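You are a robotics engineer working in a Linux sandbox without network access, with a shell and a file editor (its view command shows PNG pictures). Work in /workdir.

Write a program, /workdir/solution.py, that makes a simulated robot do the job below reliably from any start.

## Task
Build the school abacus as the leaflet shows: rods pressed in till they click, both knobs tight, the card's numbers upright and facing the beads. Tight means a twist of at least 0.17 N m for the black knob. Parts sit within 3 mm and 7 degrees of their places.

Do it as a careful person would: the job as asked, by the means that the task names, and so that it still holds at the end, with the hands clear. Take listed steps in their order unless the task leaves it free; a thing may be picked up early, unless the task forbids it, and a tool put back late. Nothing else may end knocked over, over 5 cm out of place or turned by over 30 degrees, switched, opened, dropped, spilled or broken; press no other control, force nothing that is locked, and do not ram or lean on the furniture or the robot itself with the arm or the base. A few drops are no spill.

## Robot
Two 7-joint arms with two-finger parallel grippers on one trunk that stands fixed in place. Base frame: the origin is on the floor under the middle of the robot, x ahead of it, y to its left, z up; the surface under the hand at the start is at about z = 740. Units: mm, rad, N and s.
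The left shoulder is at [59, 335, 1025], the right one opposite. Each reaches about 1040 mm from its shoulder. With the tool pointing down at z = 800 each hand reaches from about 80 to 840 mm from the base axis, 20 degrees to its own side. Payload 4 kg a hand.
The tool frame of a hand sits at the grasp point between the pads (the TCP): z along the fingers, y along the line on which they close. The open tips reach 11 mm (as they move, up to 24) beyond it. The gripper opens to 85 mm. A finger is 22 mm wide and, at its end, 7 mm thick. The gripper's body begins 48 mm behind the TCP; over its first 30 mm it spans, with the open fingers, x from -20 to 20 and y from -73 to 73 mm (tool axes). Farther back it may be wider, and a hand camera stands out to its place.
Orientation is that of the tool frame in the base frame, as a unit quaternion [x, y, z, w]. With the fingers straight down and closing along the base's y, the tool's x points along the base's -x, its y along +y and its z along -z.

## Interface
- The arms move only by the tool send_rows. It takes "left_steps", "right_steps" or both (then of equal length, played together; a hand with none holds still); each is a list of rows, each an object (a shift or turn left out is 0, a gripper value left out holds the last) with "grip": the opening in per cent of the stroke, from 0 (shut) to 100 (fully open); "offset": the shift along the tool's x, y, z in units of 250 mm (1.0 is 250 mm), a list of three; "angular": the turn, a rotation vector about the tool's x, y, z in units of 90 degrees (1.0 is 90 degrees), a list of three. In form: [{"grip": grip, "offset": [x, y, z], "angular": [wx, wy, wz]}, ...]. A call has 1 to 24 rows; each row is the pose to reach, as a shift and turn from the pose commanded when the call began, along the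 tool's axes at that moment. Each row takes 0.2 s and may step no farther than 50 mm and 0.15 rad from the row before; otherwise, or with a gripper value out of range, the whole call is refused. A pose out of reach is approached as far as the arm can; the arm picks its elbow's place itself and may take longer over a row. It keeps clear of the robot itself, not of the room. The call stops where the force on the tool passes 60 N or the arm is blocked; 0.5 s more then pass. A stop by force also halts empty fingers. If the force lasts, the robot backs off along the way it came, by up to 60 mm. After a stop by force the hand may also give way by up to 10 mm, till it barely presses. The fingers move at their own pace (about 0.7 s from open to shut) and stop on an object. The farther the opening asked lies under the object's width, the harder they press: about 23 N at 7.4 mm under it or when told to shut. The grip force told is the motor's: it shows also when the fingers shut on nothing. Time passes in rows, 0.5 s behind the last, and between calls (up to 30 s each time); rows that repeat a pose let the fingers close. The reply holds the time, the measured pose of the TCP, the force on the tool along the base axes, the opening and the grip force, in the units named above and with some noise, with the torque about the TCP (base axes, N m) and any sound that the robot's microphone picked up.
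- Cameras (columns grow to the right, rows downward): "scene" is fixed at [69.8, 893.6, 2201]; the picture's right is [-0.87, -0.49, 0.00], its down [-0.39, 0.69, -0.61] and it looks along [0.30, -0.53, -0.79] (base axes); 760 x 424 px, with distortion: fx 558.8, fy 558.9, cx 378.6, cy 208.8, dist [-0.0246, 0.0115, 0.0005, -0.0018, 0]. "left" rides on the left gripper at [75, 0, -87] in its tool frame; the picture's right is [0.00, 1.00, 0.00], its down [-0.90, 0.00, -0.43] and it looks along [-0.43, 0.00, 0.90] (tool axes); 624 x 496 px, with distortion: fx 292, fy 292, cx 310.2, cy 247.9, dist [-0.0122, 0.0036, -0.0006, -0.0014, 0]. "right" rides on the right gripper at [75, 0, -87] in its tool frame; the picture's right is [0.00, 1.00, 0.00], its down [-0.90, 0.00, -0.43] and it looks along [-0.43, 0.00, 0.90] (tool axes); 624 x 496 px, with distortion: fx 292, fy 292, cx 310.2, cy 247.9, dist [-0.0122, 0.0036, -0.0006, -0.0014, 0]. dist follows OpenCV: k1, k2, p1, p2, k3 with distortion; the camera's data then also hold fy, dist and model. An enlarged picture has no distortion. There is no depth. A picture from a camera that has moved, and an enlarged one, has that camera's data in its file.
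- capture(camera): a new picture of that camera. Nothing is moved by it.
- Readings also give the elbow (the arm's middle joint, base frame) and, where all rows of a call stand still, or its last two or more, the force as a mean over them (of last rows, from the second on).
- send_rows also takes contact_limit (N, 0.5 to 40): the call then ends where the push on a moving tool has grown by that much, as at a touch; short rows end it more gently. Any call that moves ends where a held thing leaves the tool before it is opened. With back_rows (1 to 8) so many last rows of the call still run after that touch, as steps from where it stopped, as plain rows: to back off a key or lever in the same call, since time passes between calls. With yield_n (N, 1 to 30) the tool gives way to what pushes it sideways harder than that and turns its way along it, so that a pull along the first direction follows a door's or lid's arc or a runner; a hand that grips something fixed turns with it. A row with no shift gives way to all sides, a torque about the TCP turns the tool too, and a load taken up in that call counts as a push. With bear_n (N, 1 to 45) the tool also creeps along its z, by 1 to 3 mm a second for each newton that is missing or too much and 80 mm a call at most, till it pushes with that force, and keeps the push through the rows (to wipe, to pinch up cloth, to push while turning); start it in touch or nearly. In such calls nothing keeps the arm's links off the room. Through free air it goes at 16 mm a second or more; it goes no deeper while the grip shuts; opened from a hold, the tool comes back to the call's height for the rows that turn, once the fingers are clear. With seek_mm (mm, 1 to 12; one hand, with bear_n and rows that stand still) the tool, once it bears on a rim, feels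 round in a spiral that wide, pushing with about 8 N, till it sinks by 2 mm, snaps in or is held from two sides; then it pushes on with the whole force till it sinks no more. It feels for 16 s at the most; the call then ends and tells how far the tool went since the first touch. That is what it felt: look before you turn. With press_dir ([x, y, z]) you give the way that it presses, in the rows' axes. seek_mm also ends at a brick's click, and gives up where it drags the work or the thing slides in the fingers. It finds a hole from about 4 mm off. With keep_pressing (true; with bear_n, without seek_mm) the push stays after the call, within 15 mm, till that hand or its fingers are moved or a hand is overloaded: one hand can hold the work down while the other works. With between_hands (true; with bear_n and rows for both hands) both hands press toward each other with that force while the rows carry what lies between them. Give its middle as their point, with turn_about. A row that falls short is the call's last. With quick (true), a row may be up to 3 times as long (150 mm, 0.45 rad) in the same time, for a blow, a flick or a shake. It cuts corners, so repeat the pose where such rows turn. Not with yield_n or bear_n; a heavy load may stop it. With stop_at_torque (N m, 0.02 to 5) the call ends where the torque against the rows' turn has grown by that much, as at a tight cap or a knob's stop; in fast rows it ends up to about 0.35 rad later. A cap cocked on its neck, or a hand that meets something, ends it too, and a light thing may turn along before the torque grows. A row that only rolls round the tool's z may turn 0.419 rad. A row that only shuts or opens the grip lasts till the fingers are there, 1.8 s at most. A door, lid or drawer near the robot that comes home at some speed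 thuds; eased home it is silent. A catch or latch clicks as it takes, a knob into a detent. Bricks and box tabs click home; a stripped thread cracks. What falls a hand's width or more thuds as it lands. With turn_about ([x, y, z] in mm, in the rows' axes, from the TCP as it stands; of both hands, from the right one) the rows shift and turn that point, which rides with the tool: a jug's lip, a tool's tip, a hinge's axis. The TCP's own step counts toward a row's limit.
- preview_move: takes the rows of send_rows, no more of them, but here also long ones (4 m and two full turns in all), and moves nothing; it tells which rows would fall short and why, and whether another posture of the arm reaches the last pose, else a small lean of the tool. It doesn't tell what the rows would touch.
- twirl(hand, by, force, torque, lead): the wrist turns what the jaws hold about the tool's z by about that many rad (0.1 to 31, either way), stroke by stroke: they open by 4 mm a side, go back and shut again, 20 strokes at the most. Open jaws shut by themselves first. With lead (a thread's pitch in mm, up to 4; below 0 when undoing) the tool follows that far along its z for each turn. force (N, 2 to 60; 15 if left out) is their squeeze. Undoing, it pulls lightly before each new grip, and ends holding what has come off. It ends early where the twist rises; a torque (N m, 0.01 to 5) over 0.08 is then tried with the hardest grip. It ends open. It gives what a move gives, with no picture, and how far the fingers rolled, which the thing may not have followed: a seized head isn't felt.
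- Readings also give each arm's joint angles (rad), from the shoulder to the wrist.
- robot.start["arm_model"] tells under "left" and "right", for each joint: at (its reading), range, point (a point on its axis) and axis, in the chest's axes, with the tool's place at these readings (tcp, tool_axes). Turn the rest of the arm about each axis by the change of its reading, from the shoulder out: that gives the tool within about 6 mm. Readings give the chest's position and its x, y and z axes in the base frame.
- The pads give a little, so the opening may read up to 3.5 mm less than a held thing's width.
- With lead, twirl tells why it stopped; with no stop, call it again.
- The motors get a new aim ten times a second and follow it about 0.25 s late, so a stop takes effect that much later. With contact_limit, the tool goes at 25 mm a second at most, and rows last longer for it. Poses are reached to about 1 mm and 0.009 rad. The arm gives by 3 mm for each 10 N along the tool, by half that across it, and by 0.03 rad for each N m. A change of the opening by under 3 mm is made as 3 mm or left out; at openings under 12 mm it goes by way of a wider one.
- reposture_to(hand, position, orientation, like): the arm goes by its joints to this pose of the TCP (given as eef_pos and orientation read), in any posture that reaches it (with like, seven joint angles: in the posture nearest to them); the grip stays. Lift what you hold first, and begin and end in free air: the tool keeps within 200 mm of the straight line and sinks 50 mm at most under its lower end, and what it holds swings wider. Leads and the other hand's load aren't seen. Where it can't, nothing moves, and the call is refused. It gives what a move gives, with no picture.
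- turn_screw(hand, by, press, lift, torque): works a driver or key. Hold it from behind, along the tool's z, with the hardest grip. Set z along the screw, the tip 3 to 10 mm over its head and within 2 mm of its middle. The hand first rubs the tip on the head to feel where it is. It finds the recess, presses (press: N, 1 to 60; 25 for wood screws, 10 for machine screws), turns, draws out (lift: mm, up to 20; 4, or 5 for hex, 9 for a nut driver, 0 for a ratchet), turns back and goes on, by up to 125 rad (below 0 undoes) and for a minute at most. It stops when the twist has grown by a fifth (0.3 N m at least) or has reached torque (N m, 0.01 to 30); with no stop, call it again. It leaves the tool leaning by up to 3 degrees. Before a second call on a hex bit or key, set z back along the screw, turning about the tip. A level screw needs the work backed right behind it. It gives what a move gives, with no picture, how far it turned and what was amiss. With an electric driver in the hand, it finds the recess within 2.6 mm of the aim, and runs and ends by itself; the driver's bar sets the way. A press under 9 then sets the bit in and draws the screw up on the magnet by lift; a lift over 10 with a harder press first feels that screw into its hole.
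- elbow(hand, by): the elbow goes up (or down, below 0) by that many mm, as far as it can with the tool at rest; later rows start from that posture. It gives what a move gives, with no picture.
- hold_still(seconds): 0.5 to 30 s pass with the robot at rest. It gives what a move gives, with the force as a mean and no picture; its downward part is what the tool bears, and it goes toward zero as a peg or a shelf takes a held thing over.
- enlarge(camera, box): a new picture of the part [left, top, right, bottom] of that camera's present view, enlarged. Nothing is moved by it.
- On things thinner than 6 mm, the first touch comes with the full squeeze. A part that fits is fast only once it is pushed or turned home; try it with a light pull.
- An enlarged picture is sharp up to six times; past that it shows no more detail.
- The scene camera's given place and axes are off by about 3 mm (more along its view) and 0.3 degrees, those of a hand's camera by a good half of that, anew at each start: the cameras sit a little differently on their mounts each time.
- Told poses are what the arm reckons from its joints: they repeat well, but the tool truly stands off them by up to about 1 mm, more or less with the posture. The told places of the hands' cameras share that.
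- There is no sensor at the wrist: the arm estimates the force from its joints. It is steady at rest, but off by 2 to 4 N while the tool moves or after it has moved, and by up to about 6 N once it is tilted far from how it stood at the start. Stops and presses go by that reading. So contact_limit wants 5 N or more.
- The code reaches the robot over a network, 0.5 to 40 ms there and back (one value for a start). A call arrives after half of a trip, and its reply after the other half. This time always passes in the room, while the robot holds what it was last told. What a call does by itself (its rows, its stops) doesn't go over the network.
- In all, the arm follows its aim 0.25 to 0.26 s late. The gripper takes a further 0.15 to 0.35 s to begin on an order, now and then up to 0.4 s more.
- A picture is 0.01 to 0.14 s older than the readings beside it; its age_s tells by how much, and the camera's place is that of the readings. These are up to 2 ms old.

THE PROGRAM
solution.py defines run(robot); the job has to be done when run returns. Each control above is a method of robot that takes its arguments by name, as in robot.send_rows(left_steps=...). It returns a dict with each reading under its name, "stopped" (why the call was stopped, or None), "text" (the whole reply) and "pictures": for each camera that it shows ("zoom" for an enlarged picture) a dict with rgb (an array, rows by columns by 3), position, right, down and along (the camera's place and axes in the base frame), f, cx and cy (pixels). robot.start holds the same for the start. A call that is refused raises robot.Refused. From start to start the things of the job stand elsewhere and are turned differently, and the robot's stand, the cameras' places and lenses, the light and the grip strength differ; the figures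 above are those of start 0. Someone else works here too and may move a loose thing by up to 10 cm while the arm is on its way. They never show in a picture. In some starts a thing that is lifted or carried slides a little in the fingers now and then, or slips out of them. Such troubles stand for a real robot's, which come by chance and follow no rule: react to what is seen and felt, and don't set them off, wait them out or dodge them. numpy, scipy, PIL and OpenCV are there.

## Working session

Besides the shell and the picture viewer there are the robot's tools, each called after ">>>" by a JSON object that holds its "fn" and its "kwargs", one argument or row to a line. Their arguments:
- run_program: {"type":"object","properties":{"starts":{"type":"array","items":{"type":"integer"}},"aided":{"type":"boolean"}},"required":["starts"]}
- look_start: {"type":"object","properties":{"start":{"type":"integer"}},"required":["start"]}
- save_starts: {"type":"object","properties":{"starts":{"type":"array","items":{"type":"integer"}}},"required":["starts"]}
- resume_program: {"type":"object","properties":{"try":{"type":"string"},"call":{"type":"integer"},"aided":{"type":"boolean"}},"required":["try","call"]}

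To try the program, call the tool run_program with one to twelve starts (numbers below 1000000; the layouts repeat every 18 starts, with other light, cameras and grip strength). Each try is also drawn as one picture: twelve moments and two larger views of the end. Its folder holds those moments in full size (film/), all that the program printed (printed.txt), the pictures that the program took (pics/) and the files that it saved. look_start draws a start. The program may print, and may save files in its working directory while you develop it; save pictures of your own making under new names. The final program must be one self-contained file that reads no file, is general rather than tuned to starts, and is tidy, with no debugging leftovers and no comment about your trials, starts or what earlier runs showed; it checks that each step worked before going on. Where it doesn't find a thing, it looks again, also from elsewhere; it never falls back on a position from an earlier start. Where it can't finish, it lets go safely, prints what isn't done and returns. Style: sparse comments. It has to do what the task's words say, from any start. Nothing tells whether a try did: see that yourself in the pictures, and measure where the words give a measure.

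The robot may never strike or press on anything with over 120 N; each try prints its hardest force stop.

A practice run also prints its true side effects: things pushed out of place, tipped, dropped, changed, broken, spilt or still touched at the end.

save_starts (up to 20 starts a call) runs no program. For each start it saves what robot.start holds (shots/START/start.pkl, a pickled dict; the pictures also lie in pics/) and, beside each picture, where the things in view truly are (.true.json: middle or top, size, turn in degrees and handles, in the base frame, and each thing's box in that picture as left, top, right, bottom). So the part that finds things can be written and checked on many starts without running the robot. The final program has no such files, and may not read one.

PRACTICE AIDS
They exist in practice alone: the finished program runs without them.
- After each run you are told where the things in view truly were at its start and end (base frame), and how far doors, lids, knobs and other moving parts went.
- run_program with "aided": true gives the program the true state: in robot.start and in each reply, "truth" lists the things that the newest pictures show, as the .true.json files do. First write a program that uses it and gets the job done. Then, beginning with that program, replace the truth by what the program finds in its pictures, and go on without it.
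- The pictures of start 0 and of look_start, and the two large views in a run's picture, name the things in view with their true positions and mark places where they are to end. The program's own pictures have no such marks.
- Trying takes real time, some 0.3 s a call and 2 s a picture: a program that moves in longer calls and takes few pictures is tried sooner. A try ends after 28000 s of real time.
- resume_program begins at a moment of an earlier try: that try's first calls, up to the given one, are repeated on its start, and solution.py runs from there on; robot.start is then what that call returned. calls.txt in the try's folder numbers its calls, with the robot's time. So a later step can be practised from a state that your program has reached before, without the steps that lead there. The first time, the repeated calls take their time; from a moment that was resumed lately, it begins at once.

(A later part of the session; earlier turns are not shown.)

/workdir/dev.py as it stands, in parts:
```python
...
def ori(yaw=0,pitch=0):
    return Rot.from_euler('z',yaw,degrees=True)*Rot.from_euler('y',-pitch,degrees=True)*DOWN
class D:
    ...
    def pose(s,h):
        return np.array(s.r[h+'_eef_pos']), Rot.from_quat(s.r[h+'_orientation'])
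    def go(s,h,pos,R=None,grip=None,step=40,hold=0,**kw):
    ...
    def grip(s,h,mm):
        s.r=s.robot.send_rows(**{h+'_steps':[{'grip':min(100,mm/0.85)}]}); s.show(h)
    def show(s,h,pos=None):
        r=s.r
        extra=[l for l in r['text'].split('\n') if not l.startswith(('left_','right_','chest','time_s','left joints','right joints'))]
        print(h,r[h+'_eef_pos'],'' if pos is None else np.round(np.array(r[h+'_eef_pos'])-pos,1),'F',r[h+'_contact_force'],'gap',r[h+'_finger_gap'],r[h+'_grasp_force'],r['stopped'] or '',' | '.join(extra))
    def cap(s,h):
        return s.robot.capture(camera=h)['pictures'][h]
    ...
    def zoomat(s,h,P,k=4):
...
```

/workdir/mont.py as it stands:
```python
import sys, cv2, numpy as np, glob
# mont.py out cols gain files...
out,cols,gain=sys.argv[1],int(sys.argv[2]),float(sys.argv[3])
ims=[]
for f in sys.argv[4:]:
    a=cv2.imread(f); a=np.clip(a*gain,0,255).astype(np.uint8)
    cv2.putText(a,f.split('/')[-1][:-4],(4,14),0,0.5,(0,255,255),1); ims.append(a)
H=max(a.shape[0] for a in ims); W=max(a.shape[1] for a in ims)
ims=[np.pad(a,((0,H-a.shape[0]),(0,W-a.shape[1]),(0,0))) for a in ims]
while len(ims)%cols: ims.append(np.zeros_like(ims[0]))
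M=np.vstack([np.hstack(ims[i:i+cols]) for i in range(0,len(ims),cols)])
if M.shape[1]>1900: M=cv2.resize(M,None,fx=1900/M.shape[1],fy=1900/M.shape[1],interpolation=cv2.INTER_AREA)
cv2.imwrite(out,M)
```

View /workdir/tmp/a.png

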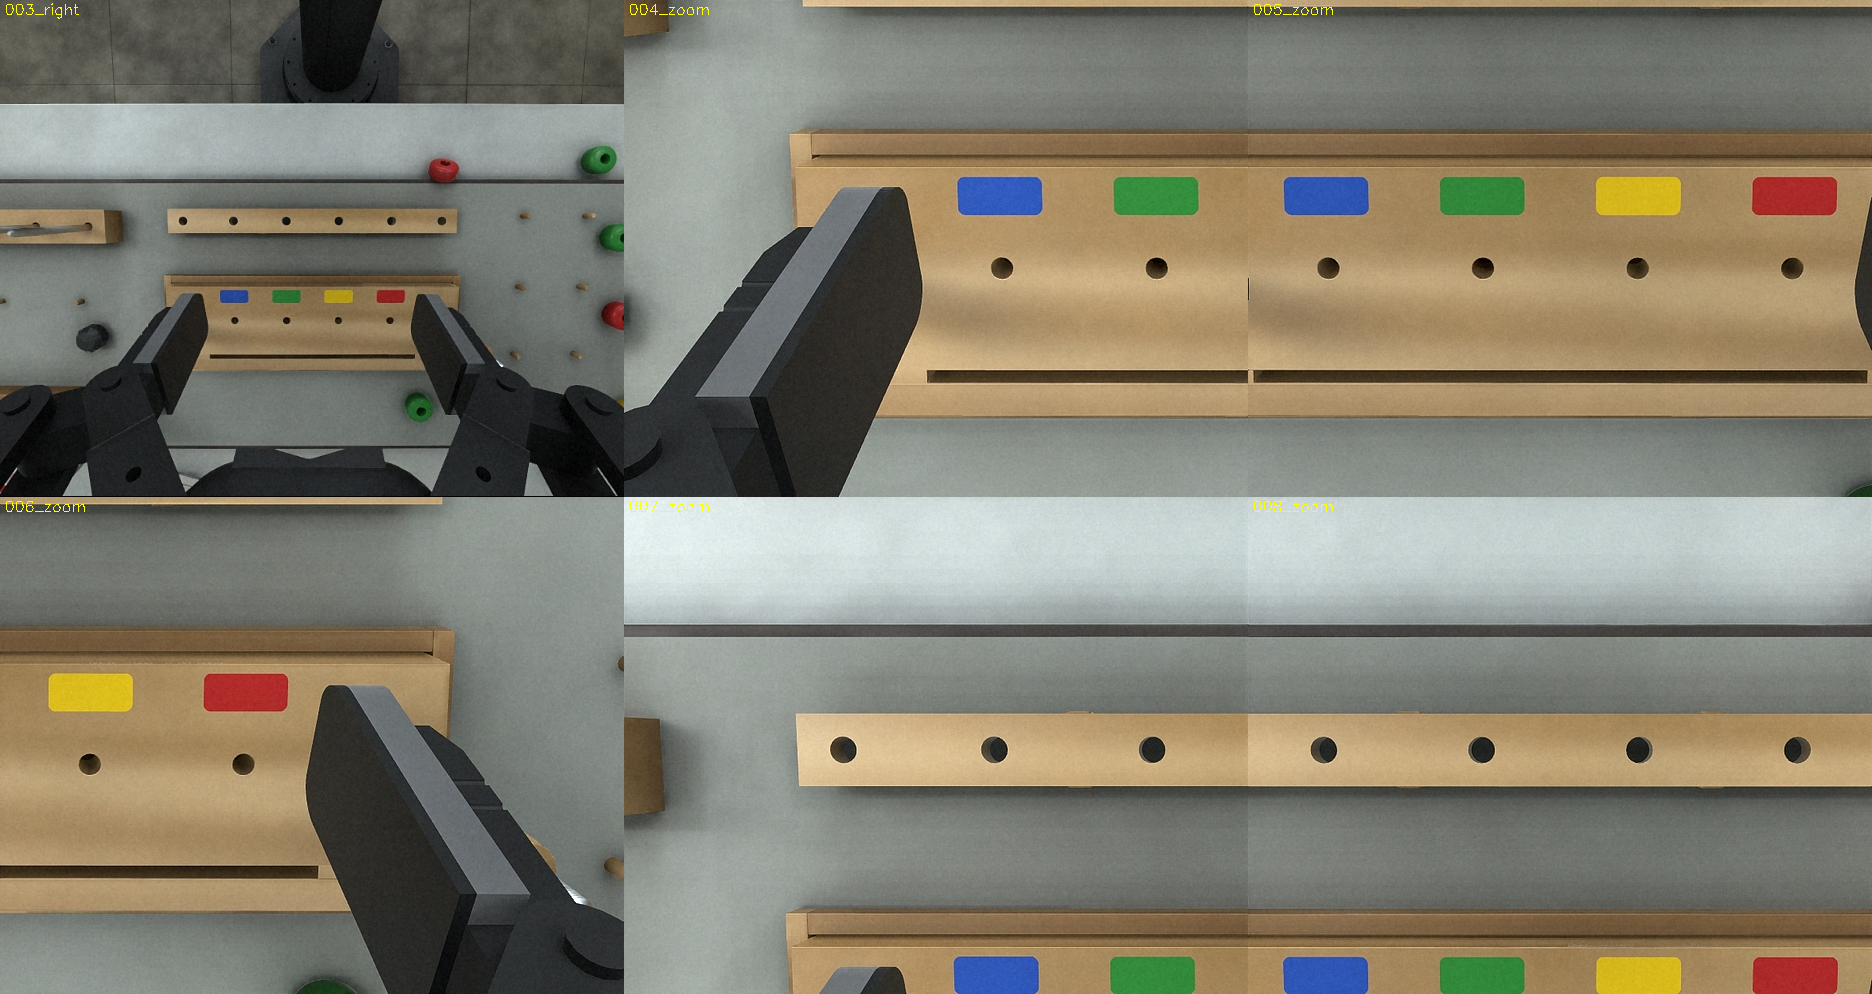

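View /workdir/tmp/b.png

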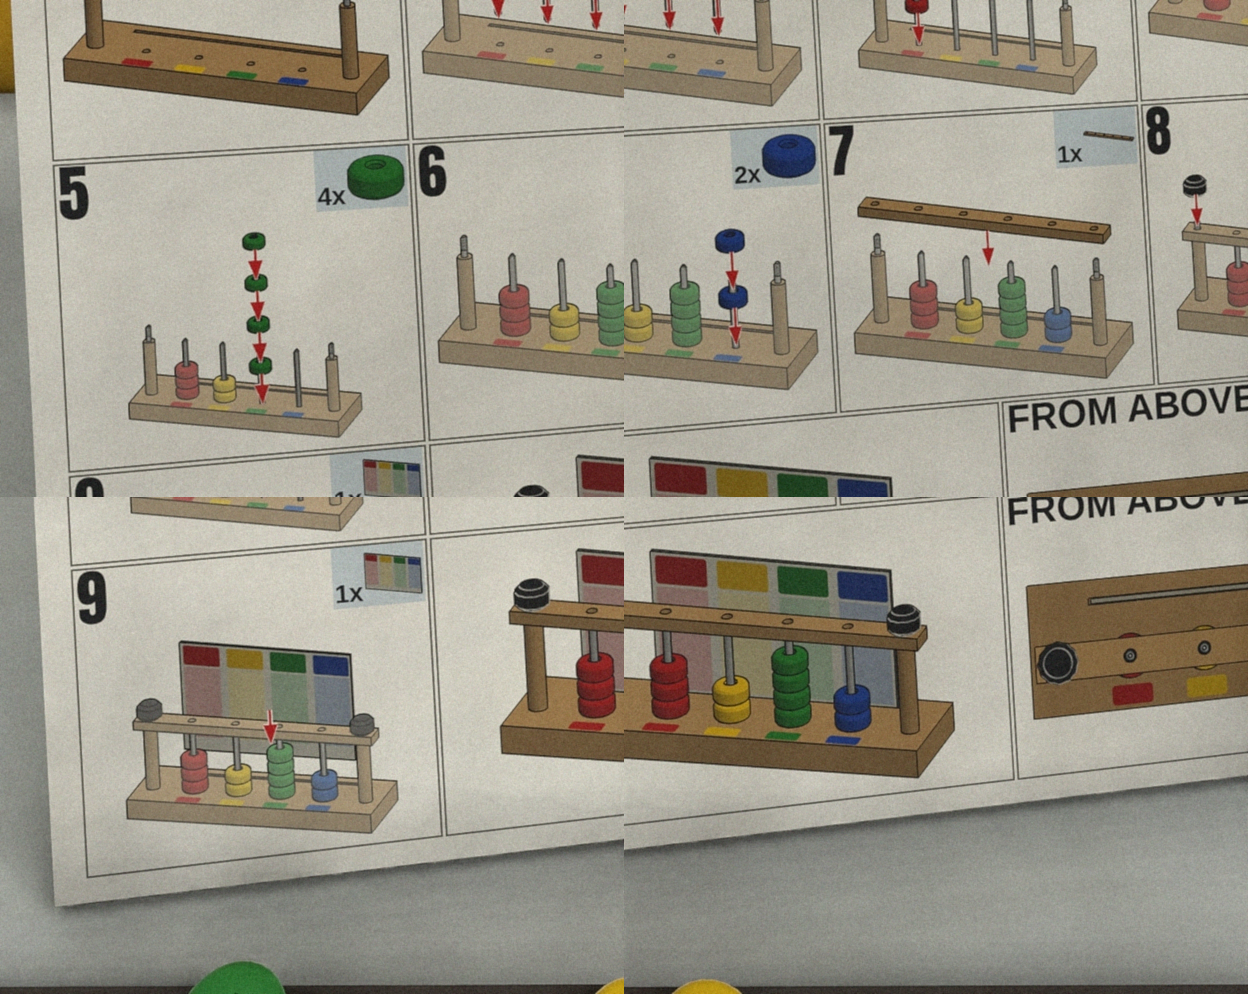

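View /workdir/tmp/c.png

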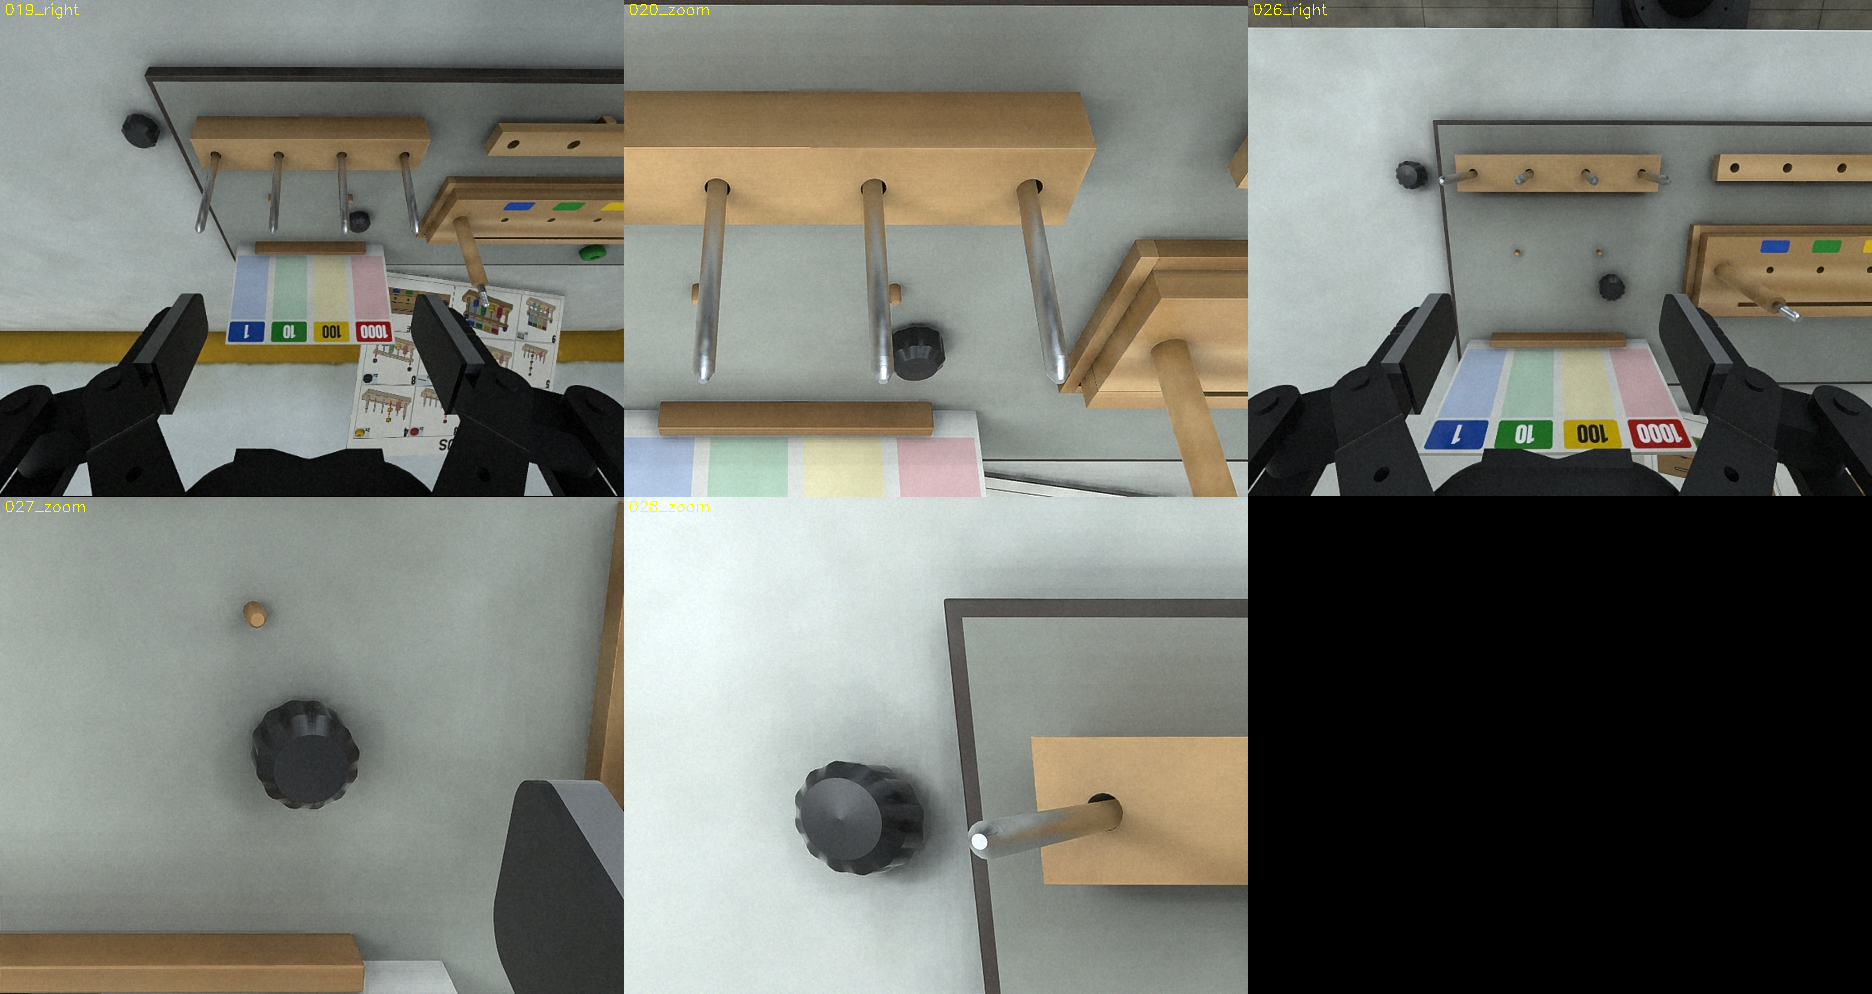

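```bash
cd /workdir; P=runs/004_start0/pics; python3 mont.py tmp/b.png 3 1.5 $P/01[2-6]*.png $P/029*.png; cat $P/004_zoom.json $P/003_right.json $P/005_zoom.json
```

```text
{"position": [459.8, -61.3, 1038.8], "right": [0.0041, 1.0, -0.0024], "down": [0.9953, -0.0038, 0.0966], "along": [0.0966, -0.0028, -0.9954], "f": 871.9, "cx": 603.3, "cy": 50.9, "age_s": 0.028}{"position": [459.8, -61.3, 1038.8], "right": [0.004, 1.0, -0.0024], "down": [0.9953, -0.0038, 0.0966], "along": [0.0966, -0.0028, -0.9954], "f": 292.0, "cx": 310.2, "cy": 247.9, "fy": 292.0, "dist": [-0.0122, 0.0036, -0.0006, -0.0014, 0], "model": "radial", "age_s": 0.045}{"position": [459.8, -61.3, 1038.8], "right": [0.004, 1.0, -0.0024], "down": [0.9953, -0.0038, 0.0967], "along": [0.0967, -0.0027, -0.9954], "f": 871.5, "cx": 305.6, "cy": 51.0, "age_s": 0.032}
```

View /workdir/tmp/b.png

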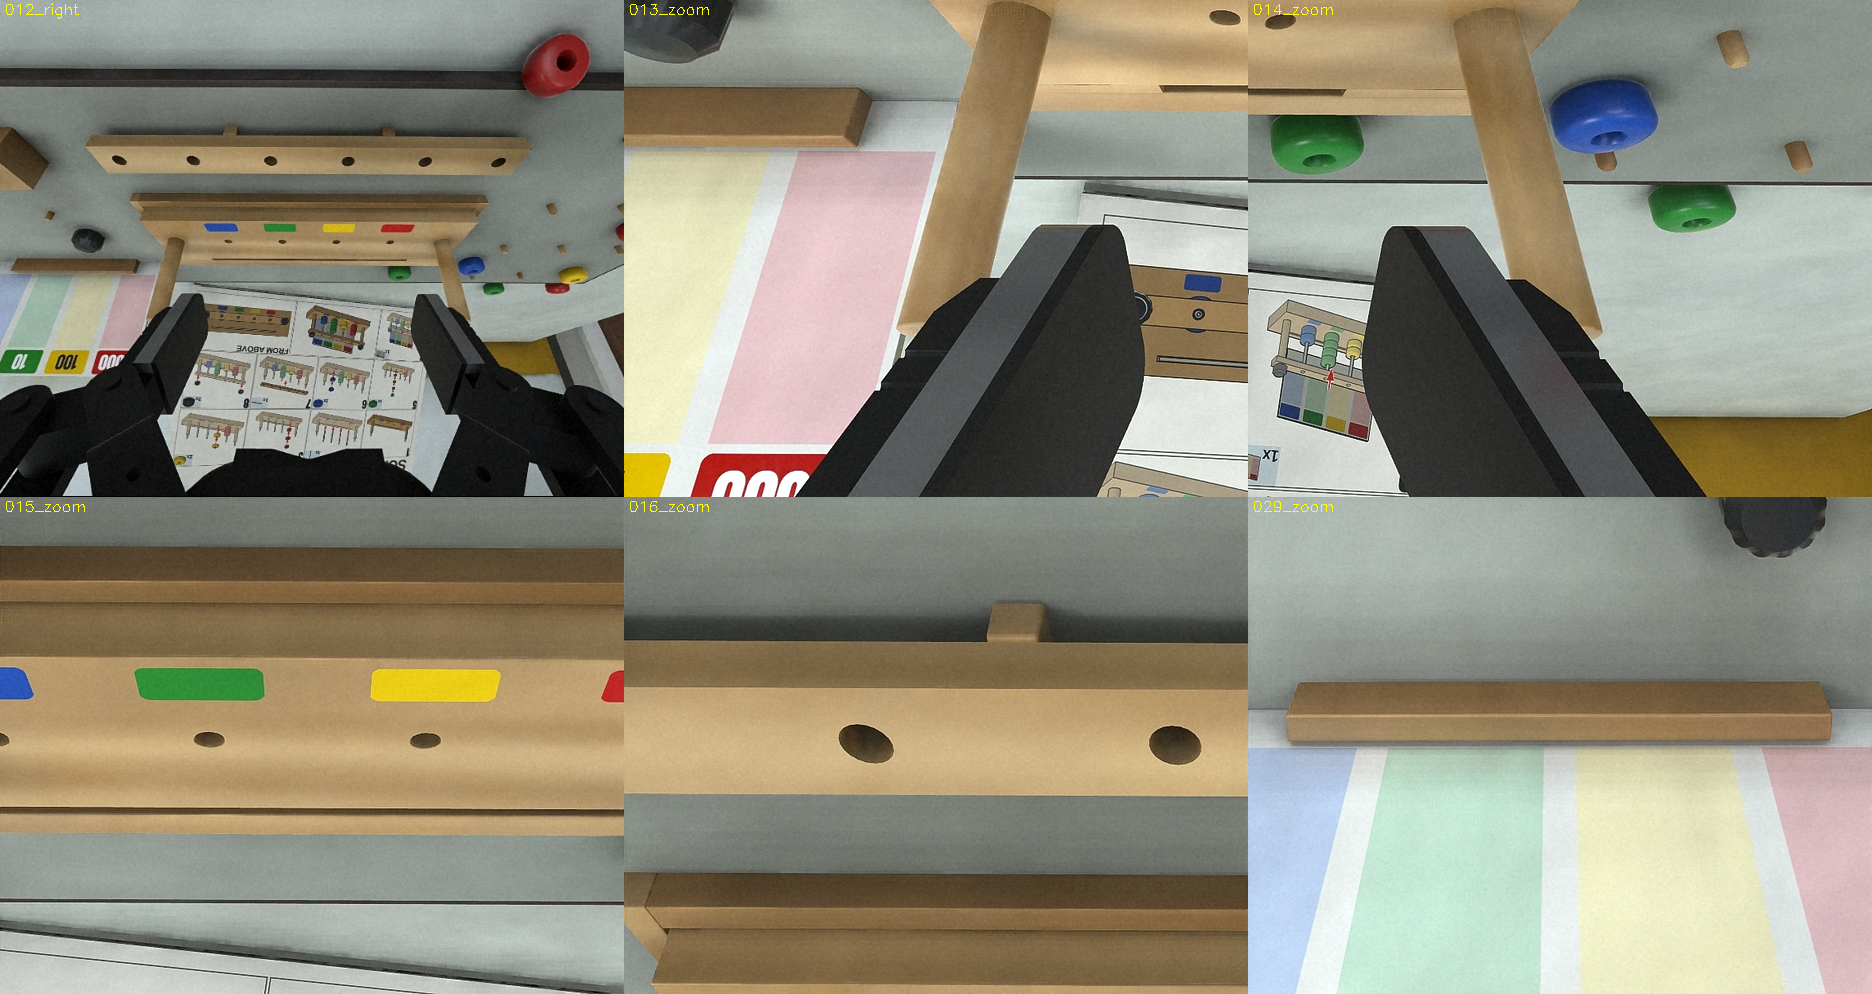

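```bash
cd /workdir; cat > geo.py <<'EOF'
import numpy as np, cv2, json
class Cam:
    def __init__(s,d):
        s.p=np.array(d['position'],float); s.R=np.array([d['right'],d['down'],d['along']],float)
        s.K=np.array([[d['f'],0,d['cx']],[0,d.get('fy',d['f']),d['cy']],[0,0,1.]]); s.dist=np.array(d.get('dist',[0]*5),float)
        s.rgb=d.get('rgb')
    def proj(s,P):
        P=np.atleast_2d(np.array(P,float)); c=(P-s.p)@s.R.T
        return cv2.projectPoints(c,np.zeros(3),np.zeros(3),s.K,s.dist)[0][:,0]
    def ray(s,uv):
        n=cv2.undistortPoints(np.array(uv,float).reshape(-1,1,2),s.K,s.dist)[:,0]
        d=np.c_[n,np.ones(len(n))]@s.R; return d/np.linalg.norm(d,axis=1)[:,None]
    def onz(s,uv,z):
        d=s.ray(uv); return s.p+d*((z-s.p[2])/d[:,2])[:,None]
    def onx(s,uv,x,k=0):
        d=s.ray(uv); return s.p+d*((x-s.p[k])/d[:,k])[:,None]
def load(f):
    d=json.load(open(f+'.json')); d['rgb']=cv2.imread(f+'.png')[:,:,::-1].copy(); return Cam(d)
def tri(obs):
    A=np.zeros((3,3)); b=np.zeros(3)
    for c,uv in obs:
        d=c.ray(uv)[0]; M=np.eye(3)-np.outer(d,d); A+=M; b+=M@c.p
    P=np.linalg.solve(A,b)
    return P,[round(float(np.linalg.norm(np.cross(P-c.p,c.ray(uv)[0]))),2) for c,uv in obs]
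EOF
python3 - <<'EOF'
from geo import *
np.set_printoptions(precision=1,suppress=True)
P='runs/004_start0/pics/'
L=lambda n: load(P+n)
c4,c5,c6,c7,c8,c15,c16,c20,c28,c27,c29=[L('%03d_zoom'%i) for i in (4,5,6,7,8,15,16,20,28,27,29)]
c3,c12,c19,c26=[L('%03d_right'%i) for i in (3,12,19,26)]
print('green hole',tri([(c5,(1483-1248,268)),(c15,(209,739-496))]))
print('yellow hole',tri([(c5,(1638-1248,268)),(c15,(425,740-496))]))
print('rail hole',tri([(c7,(994-624,749-496)),(c16,(866-624,743-496))]))
print('rail hole',tri([(c7,(1152-624,749-496)),(c16,(1175-624,744-496))]))
z=774
print('holes',c5.onz([(80,268),(235,268),(390,268),(544,268),(69,268),(91,268)],z))
print('labels',c5.onz([(36,177),(120,215),(504,177),(589,215)],z))
print('slot',c5.onz([(6,370),(619,383)],z))
print('base edges',c5.onz([(300,167),(300,417)],z), c6.onz([(449,664-496)],z), c4.onz([(797-624,167)],z))
print('rail',c7.onz([(843-624,749-496),(830-624,749-496),(857-624,749-496),(797-624,714-496),(799-624,786-496)],770))
print('stud tip',tri([(c26,(1797-1248,318)),(c19,(487,305))]))
print('post top',tri([(c26,(1782-1248,309)),(c19,(483,289))]))
print('post foot',c26.onz([(1724-1248,269)],774),c20.onz([(1168-624,350),(1151-624,350),(1187-624,348)],774))
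print('rod tip',tri([(c28,(979-624,842-496)),(c19,(200,231))]))
print('rod foot',tri([(c28,(1105-624,811-496)),(c19,(216,156))]))
print('holder hole',c28.onz([(1087-624,806-496),(1123-624,815-496),(1104-624,793-496)],776), c28.onz([(1032-624,737-496),(1044-624,884-496)],776))
print('knob top',tri([(c27,(310,769-496)),(c20,(918-624,364))]))
print('knob',c27.onz([(252,757-496),(360,757-496),(274,769-496),(346,769-496)],764))
print('peg',tri([(c27,(257,619-496)),(c20,(895-624,301))]))
print('tray corner',tri([(c28,(945-624,600-496)),(c19,(146,77))]))
print('card corner',tri([(c26,(1421-1248,454)),(c19,(225,345))]),tri([(c26,(1698-1248,452)),(c19,(396,344))]))
print('card strip',c29.onz([(1287-1248,714-496),(1287-1248,740-496),(1831-1248,740-496)],764),c29.onz([(1299-1248,683-496)],752))
print('pegs',c3.onz([(526,216),(591,216),(521,287),(585,287),(517,356),(578,356),(80,302),(2,302)],760))
print('tray',c3.onz([(300,180),(300,447)],752),c3.onz([(300,104)],740))
c=load('shots/0/pics/000_left'); print(c.onz([(403,107),(381,306)],752),c.onz([(623,30)],740))
print(c.onz([(253,140),(306,140),(359,140),(258,198),(307,198),(356,198),(261,247),(307,247),(352,247),(265,290),(307,290)],757))
EOF
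```

```text
green hole (array([553.6, -84.3, 774.1]), [0.11, 0.11])
yellow hole (array([553.7, -35.7, 774.2]), [0.21, 0.21])
rail hole (array([ 460.9, -132.7,  769.3]), [0.1, 0.1])
rail hole (array([461.1, -84. , 769.2]), [0.03, 0.03])
holes [[ 553.5 -132.9  774. ]
 [ 553.7  -84.4  774. ]
 [ 553.8  -35.9  774. ]
 [ 554.    12.2  774. ]
 [ 553.5 -136.4  774. ]
 [ 553.5 -129.5  774. ]]
labels [[ 524.4 -145.7  774. ]
 [ 536.6 -120.   774. ]
 [ 524.9   -0.8  774. ]
 [ 537.    25.8  774. ]]
slot [[ 586.7 -157.3  774. ]
 [ 591.5   36.8  774. ]]
base edges [[521.6 -63.9 774. ]
 [602.5 -64.3 774. ]] [[522.5  75.5 774. ]] [[ 521.1 -195.4  774. ]]
rail [[ 460.8 -178.8  770. ]
 [ 460.7 -182.8  770. ]
 [ 460.8 -174.5  770. ]
 [ 450.1 -192.4  770. ]
 [ 472.1 -192.9  770. ]]
stud tip (array([ 553.6, -176.7,  865.1]), [0.63, 0.63])
post top (array([ 555.2, -174.7,  849.7]), [0.53, 0.53])
post foot [[ 553.  -174.3  774. ]] [[ 556.3 -175.2  774. ]
 [ 556.3 -182.3  774. ]
 [ 554.9 -168.   774. ]]
rod tip (array([ 468.8, -402.4,  843.4]), [0.5, 0.5])
rod foot (array([ 465.5, -400.9,  778.2]), [0.05, 0.05])
holder hole [[ 464.5 -405.3  776. ]
 [ 466.3 -397.8  776. ]
 [ 461.8 -401.5  776. ]] [[ 450.5 -415.5  776. ]
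 [ 480.7 -415.9  776. ]]
knob top (array([ 578.8, -275.6,  765.4]), [0.56, 0.56])
knob [[ 576.2 -290.5  764. ]
 [ 576.3 -263.7  764. ]
 [ 579.4 -284.9  764. ]
 [ 579.5 -267.   764. ]]
peg (array([ 541.8, -289.6,  759.5]), [0.19, 0.19])
tray corner (array([ 420.8, -439.4,  752.4]), [0.33, 0.33])
card corner (array([ 646.8, -424.5,  878.9]), [1.12, 1.12]) (array([ 647.6, -234.4,  878.4]), [0.83, 0.83])
card strip [[ 634.4 -401.7  764. ]
 [ 642.2 -402.2  764. ]
 [ 643.1 -258.8  764. ]] [[ 632.7 -401.   752. ]]
pegs [[ 457.1  144.3  760. ]
 [ 457.3  207.3  760. ]
 [ 526.1  144.1  760. ]
 [ 526.6  207.6  760. ]
 [ 596.6  145.   760. ]
 [ 597.2  207.   760. ]
 [ 539.6 -288.4  760. ]
 [ 539.5 -365.7  760. ]]
tray [[421.8 -71.7 752. ]
 [700.4 -73.6 752. ]] [[346.7 -71.5 740. ]]
[[423.4 319.6 752. ]
 [703.6 323.4 752. ]] [[347.4 552.2 740. ]]
[[459.  145.1 757. ]
 [459.  207.8 757. ]
 [458.9 270.6 757. ]
 [529.4 145.5 757. ]
 [529.4 208.6 757. ]
 [529.3 271.7 757. ]
 [599.2 144.3 757. ]
 [599.2 208.2 757. ]
 [599.2 270.8 757. ]
 [670.4 145.1 757. ]
 [670.4 207.9 757. ]]
```

```bash
cd /workdir; cat >> dev.py <<'EOF'
    def fine(s,h,pos,R,n=3,tol=0.15,**kw):
        for i in range(n):
            p,R0=s.pose(h)
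            e=np.linalg.norm(p-pos); a=(R0.inv()*R).magnitude()
            if e<tol and a<0.002: break
            s.go(h,pos,R,**kw)
        p,R0=s.pose(h); print('   fine',i,np.round(p-pos,2),np.round((R*R0.inv()).as_rotvec(degrees=True),2))
    def rel(s,h,dp,n=1,hold=0,**kw):
        p0,R0=s.pose(h); d=R0.inv().apply(dp)
        rows=[{'offset':list(d*(i+1)/n/250)} for i in range(n)]; rows+=[rows[-1]]*hold
        s.r=s.robot.send_rows(**{h+'_steps':rows},**kw); s.show(h)
        return s.r
EOF
cat > exp.py <<'EOF'
def run(robot):
    d=D(robot); h='right'
    d.go('left',[450,330,1036],ori())
    d.go(h,[540,-330,950],ori()); d.fine(h,[540,-330,950],ori(),5)
    d.go(h,[510,-180,900],ori(-90)); d.fine(h,[505,-215,900],ori(-90),5)
    d.go(h,[540,-330,950],ori())
    d.go(h,[560,-480,850],ori())
    for g in (85,60,45,35,28,15,0):
        d.go(h,[560,-520,775],ori(),grip=g,hold=3)
        d.rel(h,[0,0,-30],10,contact_limit=6)
    d.go(h,[560,-520,920],ori(),grip=30)
    R=ori(-90)
    d.go(h,[467,-261,900],R); d.fine(h,[467,-261,880],R)
    d.cap(h)
    d.go(h,[466,-261,838],R); d.fine(h,[466,-261,838],R)
    d.grip(h,0)
    d.zoomat(h,[466,-261,790],3)
    d.go(h,[466,-261,890],R,step=10)
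    d.zoomat(h,[466,-261,810],6)
    d.go(h,[466,-261,980],R)
    d.go(h,[553.6,-84.3,980],R)
    d.go(h,[553.6,-84.3,865],R); d.fine(h,[553.6,-84.3,863],R)
    d.cap(h)
    d.zoomat(h,[553.6,-84.3,774],6)
    d.rel(h,[0,0,-15],10,contact_limit=8)
    d.zoomat(h,[553.6,-84.3,774],6)
EOF
cat dev.py exp.py > solution.py
```

```text
(no output)
```

>>> {"fn": "run_program", "kwargs": {
  "starts": [0]
}}

```text
start 0: the program ran to its end; ended at 64 s after 53 calls; force stops 0; side effects: abacus rod is still touched; picture: runs/005_start0/film.png
truly, at the start (base frame, mm): red bead middle [553.0, 244.0, 759.0], turned -9.0 degrees; red bead middle [713.0, 293.0, 751.0], turned 56.0 degrees; red bead middle [411.0, 65.0, 753.0], turned -75.0 degrees; yellow bead middle [488.0, 336.0, 747.0], turned 134.0 degrees; yellow bead middle [656.0, 266.0, 759.0], turned 162.0 degrees; green bead middle [731.0, 212.0, 747.0], turned 38.0 degrees; green bead middle [401.0, 220.0, 747.0], turned 69.0 degrees; green bead middle [476.0, 234.0, 759.0], turned 78.0 degrees; green bead middle [648.0, 48.0, 759.0], turned 95.0 degrees; blue bead middle [398.0, 305.0, 747.0], turned -116.0 degrees; blue bead middle [631.0, 127.0, 759.0], turned 88.0 degrees; top rail middle [460.0, -60.0, 765.0], turned -90.0 degrees; number card middle [643.0, -330.0, 814.0], turned -90.0 degrees; steel rod middle [467.0, -261.0, 798.0], turned -90.0 degrees; steel rod middle [467.0, -307.0, 798.0], turned -90.0 degrees; steel rod middle [467.0, -354.0, 798.0], turned -90.0 degrees
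truly, at the end (base frame, mm): red bead middle [553.0, 244.0, 759.0], turned -9.0 degrees; red bead middle [713.0, 293.0, 751.0], turned 56.0 degrees; red bead middle [411.0, 65.0, 753.0], turned -75.0 degrees; yellow bead middle [488.0, 336.0, 747.0], turned 134.0 degrees; yellow bead middle [656.0, 266.0, 759.0], turned 162.0 degrees; green bead middle [731.0, 212.0, 747.0], turned 38.0 degrees; green bead middle [401.0, 220.0, 747.0], turned 69.0 degrees; green bead middle [476.0, 234.0, 759.0], turned 78.0 degrees; green bead middle [648.0, 48.0, 759.0], turned 95.0 degrees; blue bead middle [398.0, 305.0, 747.0], turned -116.0 degrees; blue bead middle [631.0, 127.0, 759.0], turned 88.0 degrees; top rail middle [460.0, -60.0, 765.0], turned -90.0 degrees; number card middle [643.0, -330.0, 814.0], turned -90.0 degrees; steel rod middle [553.0, -84.0, 808.0], turned -90.0 degrees; steel rod middle [467.0, -307.0, 798.0], turned -90.0 degrees; steel rod middle [467.0, -354.0, 798.0], turned -90.0 degrees
ne, as far along as the tool got
right [560.1, -520.3, 774.4] [ 0.1 -0.3 -0.6] F [-1.4, 1.0, -2.0] gap 14.4 0.0  
right [560.8, -520.2, 764.1]  F [-0.9, 2.3, 0.1] gap 14.4 0.0 stopped in row 5 (right hand): the force on the tool changed by as much as was asked; the commanded pose now lies on the row's line, as far along as the tool got stopped in row 5 (right hand): the force on the tool changed by as much as was asked; the commanded pose now lies on the row's line, as far along as the tool got
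right [559.3, -520.0, 774.5] [-0.7  0.  -0.5] F [0.4, 0.9, -0.1] gap 0.0 18.7  
right [559.5, -519.8, 763.7]  F [0.2, 0.5, 0.2] gap 0.0 18.2 stopped in row 6 (right hand): the force on the tool changed by as much as was asked; the commanded pose now lies on the row's line, as far along as the tool got stopped in row 6 (right hand): the force on the tool changed by as much as was asked; the commanded pose now lies on the row's line, as far along as the tool got
right [559.6, -520.6, 919.9] [-0.4 -0.6 -0.1] F [0.1, 0.1, -0.5] gap 30.0 0.0  
right [467.4, -261.0, 898.8] [ 0.4  0.  -1.2] F [-0.6, -0.9, -1.6] gap 30.0 0.1  
right [467.2, -260.1, 880.2] [0.2 0.9 0.2] F [-0.1, 0.6, -0.6] gap 30.0 0.0  
right [466.5, -261.9, 880.5] [-0.5 -0.9  0.5] F [0.6, 0.6, -1.4] gap 30.0 0.0  
right [467.4, -261.3, 879.6] [ 0.4 -0.3 -0.4] F [-0.3, 0.5, -0.5] gap 30.0 0.1  
   fine 2 [ 0.4 -0.3 -0.4] [0. 0. 0.]
right [465.3, -260.6, 837.9] [-0.7  0.4 -0.1] F [1.0, 0.5, -0.6] gap 30.0 0.0  
right [467.0, -261.2, 838.3] [ 1.  -0.2  0.3] F [-0.2, 0.6, -0.8] gap 30.0 0.2  
right [465.5, -260.4, 837.9] [-0.5  0.6 -0.1] F [0.4, -0.2, 0.0] gap 30.0 0.1  
right [466.0, -261.2, 838.2] [ 0.  -0.2  0.2] F [-0.8, 1.0, -1.3] gap 30.0 0.0  
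   fine 2 [ 0.  -0.2  0.2] [0.4  0.08 0.08]
right [465.9, -261.2, 838.0]  F [-0.7, 0.9, -1.3] gap 6.0 21.6  
right [466.0, -261.0, 890.3] [0.  0.  0.3] F [0.8, 0.1, -2.4] gap 6.0 21.5  
right [466.2, -261.7, 979.9] [ 0.2 -0.7 -0.1] F [0.7, 1.5, -1.4] gap 6.0 21.2  
right [552.9, -83.4, 980.0] [-0.7  0.9  0. ] F [-1.0, 0.0, -1.6] gap 6.0 21.5  
right [553.3, -84.0, 865.0] [-0.3  0.3  0. ] F [-0.1, 1.5, -0.1] gap 6.0 21.4  
right [554.7, -85.1, 862.5] [ 1.1 -0.8 -0.5] F [0.1, 1.6, -1.4] gap 6.0 21.3  
right [553.1, -84.3, 864.0] [-0.5  0.   1. ] F [-0.2, 0.6, -0.8] gap 6.0 20.2  
right [553.0, -84.6, 862.4] [-0.6 -0.3 -0.6] F [1.1, 1.0, -0.1] gap 6.0 21.4  
   fine 2 [-0.6 -0.3 -0.6] [-0.16 -0.    0.16]
right [553.2, -84.2, 847.4]  F [-1.0, 1.6, 0.1] gap 6.0 21.2
```

```bash
cd /workdir; head -30 runs/005_start0/printed.txt | cut -c1-130; P=runs/005_start0/pics; ls $P | grep png | tr '\n' ' '; python3 mont.py tmp/b.png 3 1.5 $(ls $P/0*.png | grep -v 000_)
```

```text
left [449.8, 329.5, 1036.3] [-0.2 -0.5  0.3] F [-0.6, -2.5, 0.2] gap 85.2 0.0  
right [540.6, -330.8, 950.0] [ 0.6 -0.8  0. ] F [-0.4, 1.5, -0.9] gap 85.2 0.1  
right [539.7, -329.6, 949.8] [-0.3  0.4 -0.2] F [0.2, 0.2, -2.3] gap 85.2 0.0  
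right [539.8, -330.0, 950.2] [-0.2  0.   0.2] F [1.1, -0.2, -1.4] gap 85.2 0.1  
right [539.7, -329.7, 950.3] [-0.3  0.3  0.3] F [-0.2, -0.7, -2.1] gap 85.2 0.1  
right [539.6, -329.9, 950.3] [-0.4  0.1  0.3] F [-0.1, -0.6, -2.1] gap 85.2 0.1  
right [540.3, -331.0, 949.0] [ 0.3 -1.  -1. ] F [-0.4, -0.4, -0.3] gap 85.2 0.0  
   fine 4 [ 0.3 -1.  -1. ] [ 0.23 -0.34  0.  ]
right [510.1, -179.2, 900.8] [0.1 0.8 0.8] F [-1.0, 1.6, 0.3] gap 85.2 0.1  
right [505.5, -215.6, 900.2] [ 0.5 -0.6  0.2] F [0.9, 1.0, -0.1] gap 85.2 0.1  
right [505.1, -214.2, 900.0] [0.1 0.8 0. ] F [0.8, 1.5, 0.2] gap 85.2 0.0  
right [505.6, -215.2, 900.1] [ 0.6 -0.2  0.1] F [0.8, 1.1, 0.2] gap 85.2 0.1  
right [504.1, -214.7, 899.9] [-0.9  0.3 -0.1] F [0.2, 0.5, -1.1] gap 85.2 0.1  
right [505.3, -215.3, 899.8] [ 0.3 -0.3 -0.2] F [1.2, 0.3, -1.2] gap 85.2 0.1  
   fine 4 [ 0.3 -0.3 -0.2] [-0.41  0.24  0.16]
right [539.6, -330.3, 951.1] [-0.4 -0.3  1.1] F [-0.2, 1.5, -2.2] gap 85.2 0.0  
right [559.5, -480.8, 849.0] [-0.5 -0.8 -1. ] F [1.0, 0.3, -0.2] gap 85.2 0.1  
right [560.5, -518.7, 775.7] [0.5 1.3 0.7] F [-0.5, 0.1, -1.0] gap 85.2 0.1  
right [560.3, -519.6, 750.8]  F [0.2, -0.5, 1.0] gap 85.2 0.2 stopped in row 10 (right hand): the force on the tool changed by as 
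right [560.1, -519.3, 774.6] [ 0.1  0.7 -0.4] F [-0.6, 0.9, -0.2] gap 60.5 0.1  
right [560.1, -519.5, 758.6]  F [-0.4, 1.6, 0.3] gap 60.5 0.2 stopped in row 8 (right hand): the force on the tool changed by as m
right [560.8, -519.4, 774.7] [ 0.8  0.6 -0.3] F [0.0, 0.0, -2.6] gap 45.2 0.0  
right [560.6, -519.5, 761.5]  F [-1.3, 1.0, -0.3] gap 45.6 0.1 stopped in row 6 (right hand): the force on the tool changed by as 
right [559.5, -520.1, 775.1] [-0.5 -0.1  0.1] F [0.3, 0.3, 0.0] gap 35.6 0.0  
right [559.6, -519.9, 762.8]  F [0.3, 1.2, 0.9] gap 35.6 0.9 stopped in row 7 (right hand): the force on the tool changed by as mu
right [559.4, -520.4, 775.0] [-0.6 -0.4  0. ] F [1.3, 1.0, -3.6] gap 27.6 0.0  
right [559.6, -520.0, 763.8]  F [-1.0, 0.2, 0.3] gap 27.6 0.1 stopped in row 6 (right hand): the force on the tool changed by as m
right [560.1, -520.3, 774.4] [ 0.1 -0.3 -0.6] F [-1.4, 1.0, -2.0] gap 14.4 0.0  
right [560.8, -520.2, 764.1]  F [-0.9, 2.3, 0.1] gap 14.4 0.0 stopped in row 5 (right hand): the force on the tool changed by as m
right [559.3, -520.0, 774.5] [-0.7  0.  -0.5] F [0.4, 0.9, -0.1] gap 0.0 18.7  
000_left.png 000_right.png 000_scene.png 043_right.png 050_zoom.png 052_zoom.png 060_right.png 061_zoom.png 063_zoom.png 
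```

View /workdir/tmp/b.png

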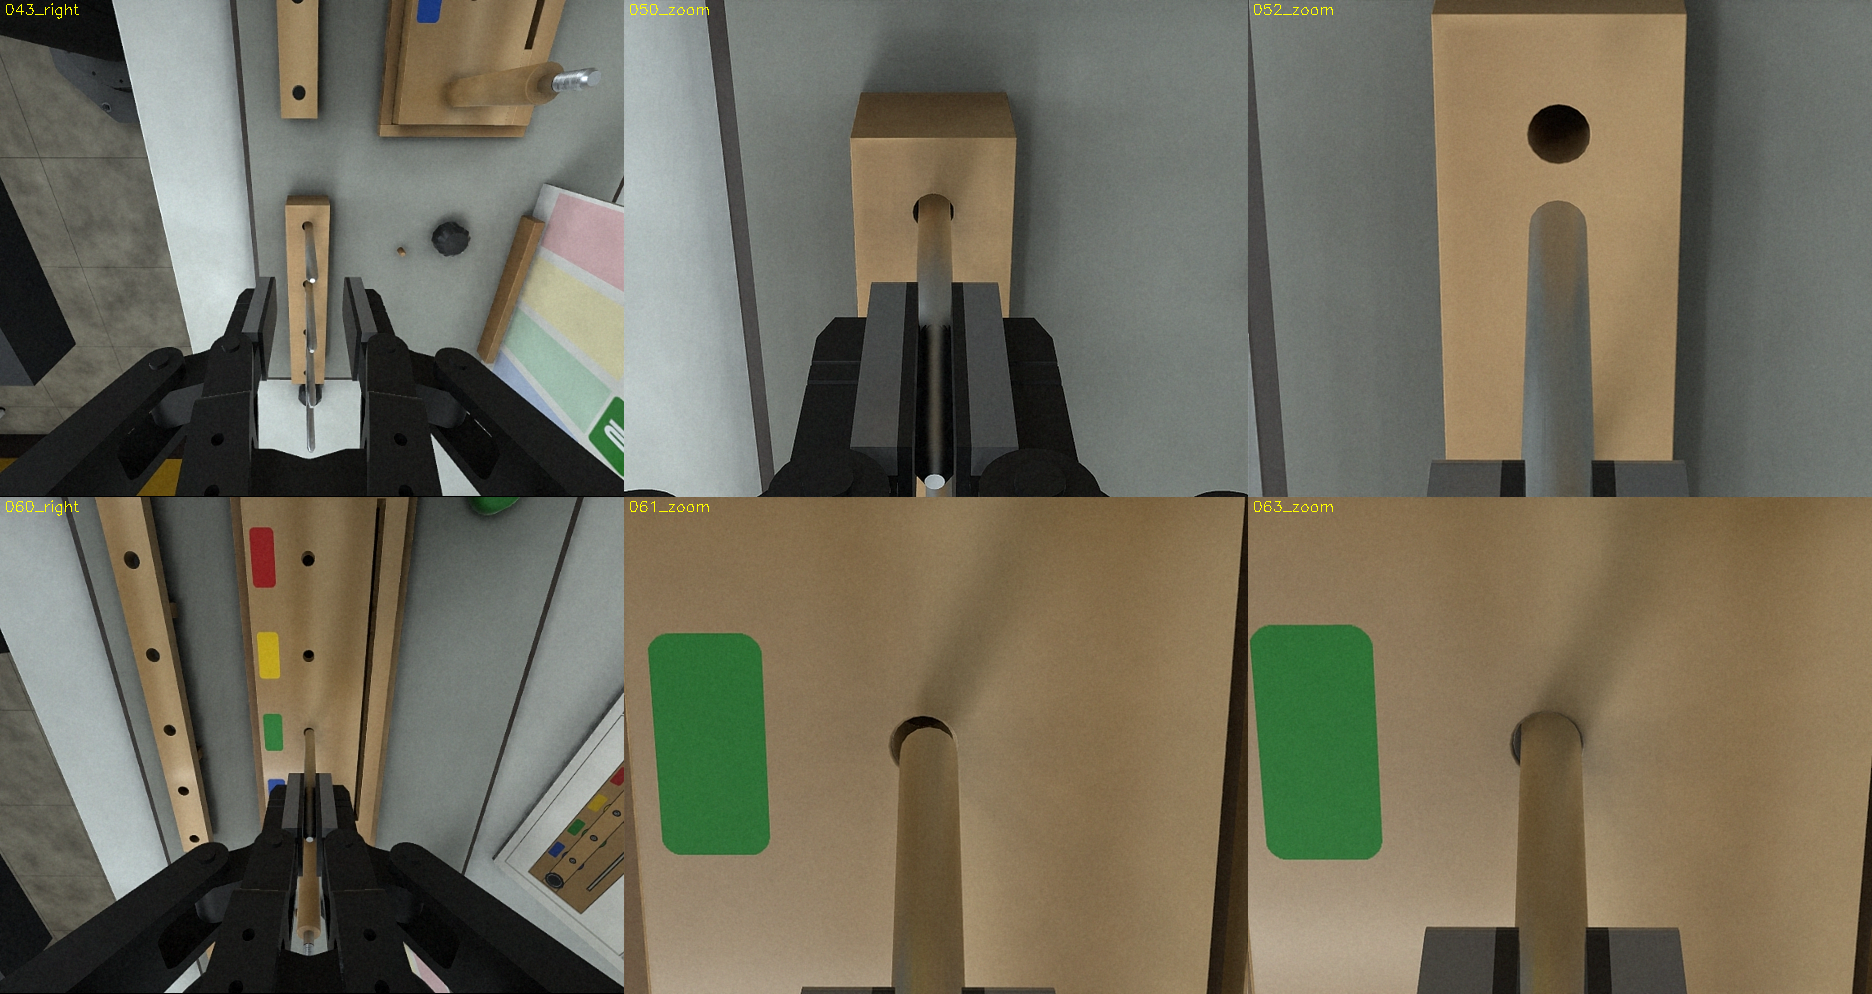

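```bash
cd /workdir; tail -3 runs/005_start0/calls.txt; sed -i "s/r\['stopped'\] or '',' | '.join(extra))/' | '.join(extra)[:230])/" dev.py; cat > exp.py <<'EOF'
def run(robot):
    d=D(robot); h='right'
    for i in range(9):
        robot_r=d.rel(h,[0,0,-1.5] if i==0 else [0,0,-1.5],1,hold=2)
    d.zoomat(h,[553.6,-84.3,774],6)
    d.cap(h)
    d.grip(h,30)
    d.go(h,[553.6,-84.3,900])
    d.cap(h)
    d.zoomat(h,[553.6,-84.3,830],3)
EOF
cat dev.py exp.py > solution.py
```

```text
51 61.5 s enlarge
52 64.1 s send_rows
53 64.2 s enlarge
```

>>> {"fn": "resume_program", "kwargs": {
  "try": "005_start0",
  "call": 53
}}

```text
start 0: the program ran to its end; ended at 77 s after 15 calls; force stops 0; side effects: none; picture: runs/006_start0/film.png
truly, at the start (base frame, mm): red bead middle [553.0, 244.0, 759.0], turned -9.0 degrees; red bead middle [713.0, 293.0, 751.0], turned 56.0 degrees; red bead middle [411.0, 65.0, 753.0], turned -75.0 degrees; yellow bead middle [488.0, 336.0, 747.0], turned 134.0 degrees; yellow bead middle [656.0, 266.0, 759.0], turned 162.0 degrees; green bead middle [731.0, 212.0, 747.0], turned 38.0 degrees; green bead middle [401.0, 220.0, 747.0], turned 69.0 degrees; green bead middle [476.0, 234.0, 759.0], turned 78.0 degrees; green bead middle [648.0, 48.0, 759.0], turned 95.0 degrees; blue bead middle [398.0, 305.0, 747.0], turned -116.0 degrees; blue bead middle [631.0, 127.0, 759.0], turned 88.0 degrees; top rail middle [460.0, -60.0, 765.0], turned -90.0 degrees; number card middle [643.0, -330.0, 814.0], turned -90.0 degrees; steel rod middle [467.0, -261.0, 798.0], turned -90.0 degrees; steel rod middle [467.0, -307.0, 798.0], turned -90.0 degrees; steel rod middle [467.0, -354.0, 798.0], turned -90.0 degrees
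truly, at the end (base frame, mm): red bead middle [553.0, 244.0, 759.0], turned -9.0 degrees; red bead middle [713.0, 293.0, 751.0], turned 56.0 degrees; red bead middle [411.0, 65.0, 753.0], turned -75.0 degrees; yellow bead middle [488.0, 336.0, 747.0], turned 134.0 degrees; yellow bead middle [656.0, 266.0, 759.0], turned 162.0 degrees; green bead middle [731.0, 212.0, 747.0], turned 38.0 degrees; green bead middle [401.0, 220.0, 747.0], turned 69.0 degrees; green bead middle [476.0, 234.0, 759.0], turned 78.0 degrees; green bead middle [648.0, 48.0, 759.0], turned 95.0 degrees; blue bead middle [398.0, 305.0, 747.0], turned -116.0 degrees; blue bead middle [631.0, 127.0, 759.0], turned 88.0 degrees; top rail middle [460.0, -60.0, 765.0], turned -90.0 degrees; number card middle [643.0, -330.0, 814.0], turned -90.0 degrees; steel rod middle [552.0, -84.0, 806.0], turned -91.0 degrees; steel rod middle [467.0, -307.0, 798.0], turned -90.0 degrees; steel rod middle [467.0, -354.0, 798.0], turned -90.0 degrees
right [553.2, -84.2, 847.0]  F [-0.4, 1.2, 1.3] gap 6.0 21.4 
right [553.2, -84.2, 846.9]  F [-0.8, 1.0, 3.6] gap 6.0 21.4 
right [553.5, -84.1, 846.9]  F [-1.4, 0.5, 6.8] gap 6.0 21.2 
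right [553.7, -84.0, 846.9]  F [-1.9, 0.3, 8.5] gap 6.0 21.3 
right [553.5, -83.1, 846.6]  F [-2.7, 0.8, 11.3] gap 6.0 21.1 
right [552.8, -83.3, 844.4]  F [-2.9, 0.9, 10.5] gap 6.0 21.4 heard: snap
right [552.9, -83.2, 844.4]  F [-3.5, 0.5, 12.3] gap 6.0 21.3 
right [553.1, -83.1, 841.9]  F [-3.8, -0.8, 11.9] gap 6.0 21.7 
right [552.9, -83.0, 840.7]  F [-3.6, -0.7, 12.1] gap 6.0 21.2 
right [552.8, -83.0, 840.7]  F [0.2, 0.3, -0.1] gap 30.0 0.0 
right [554.2, -85.3, 893.5] [ 0.6 -1.  -6.5] F [-0.3, 1.0, -1.9] gap 30.0 0.1
```

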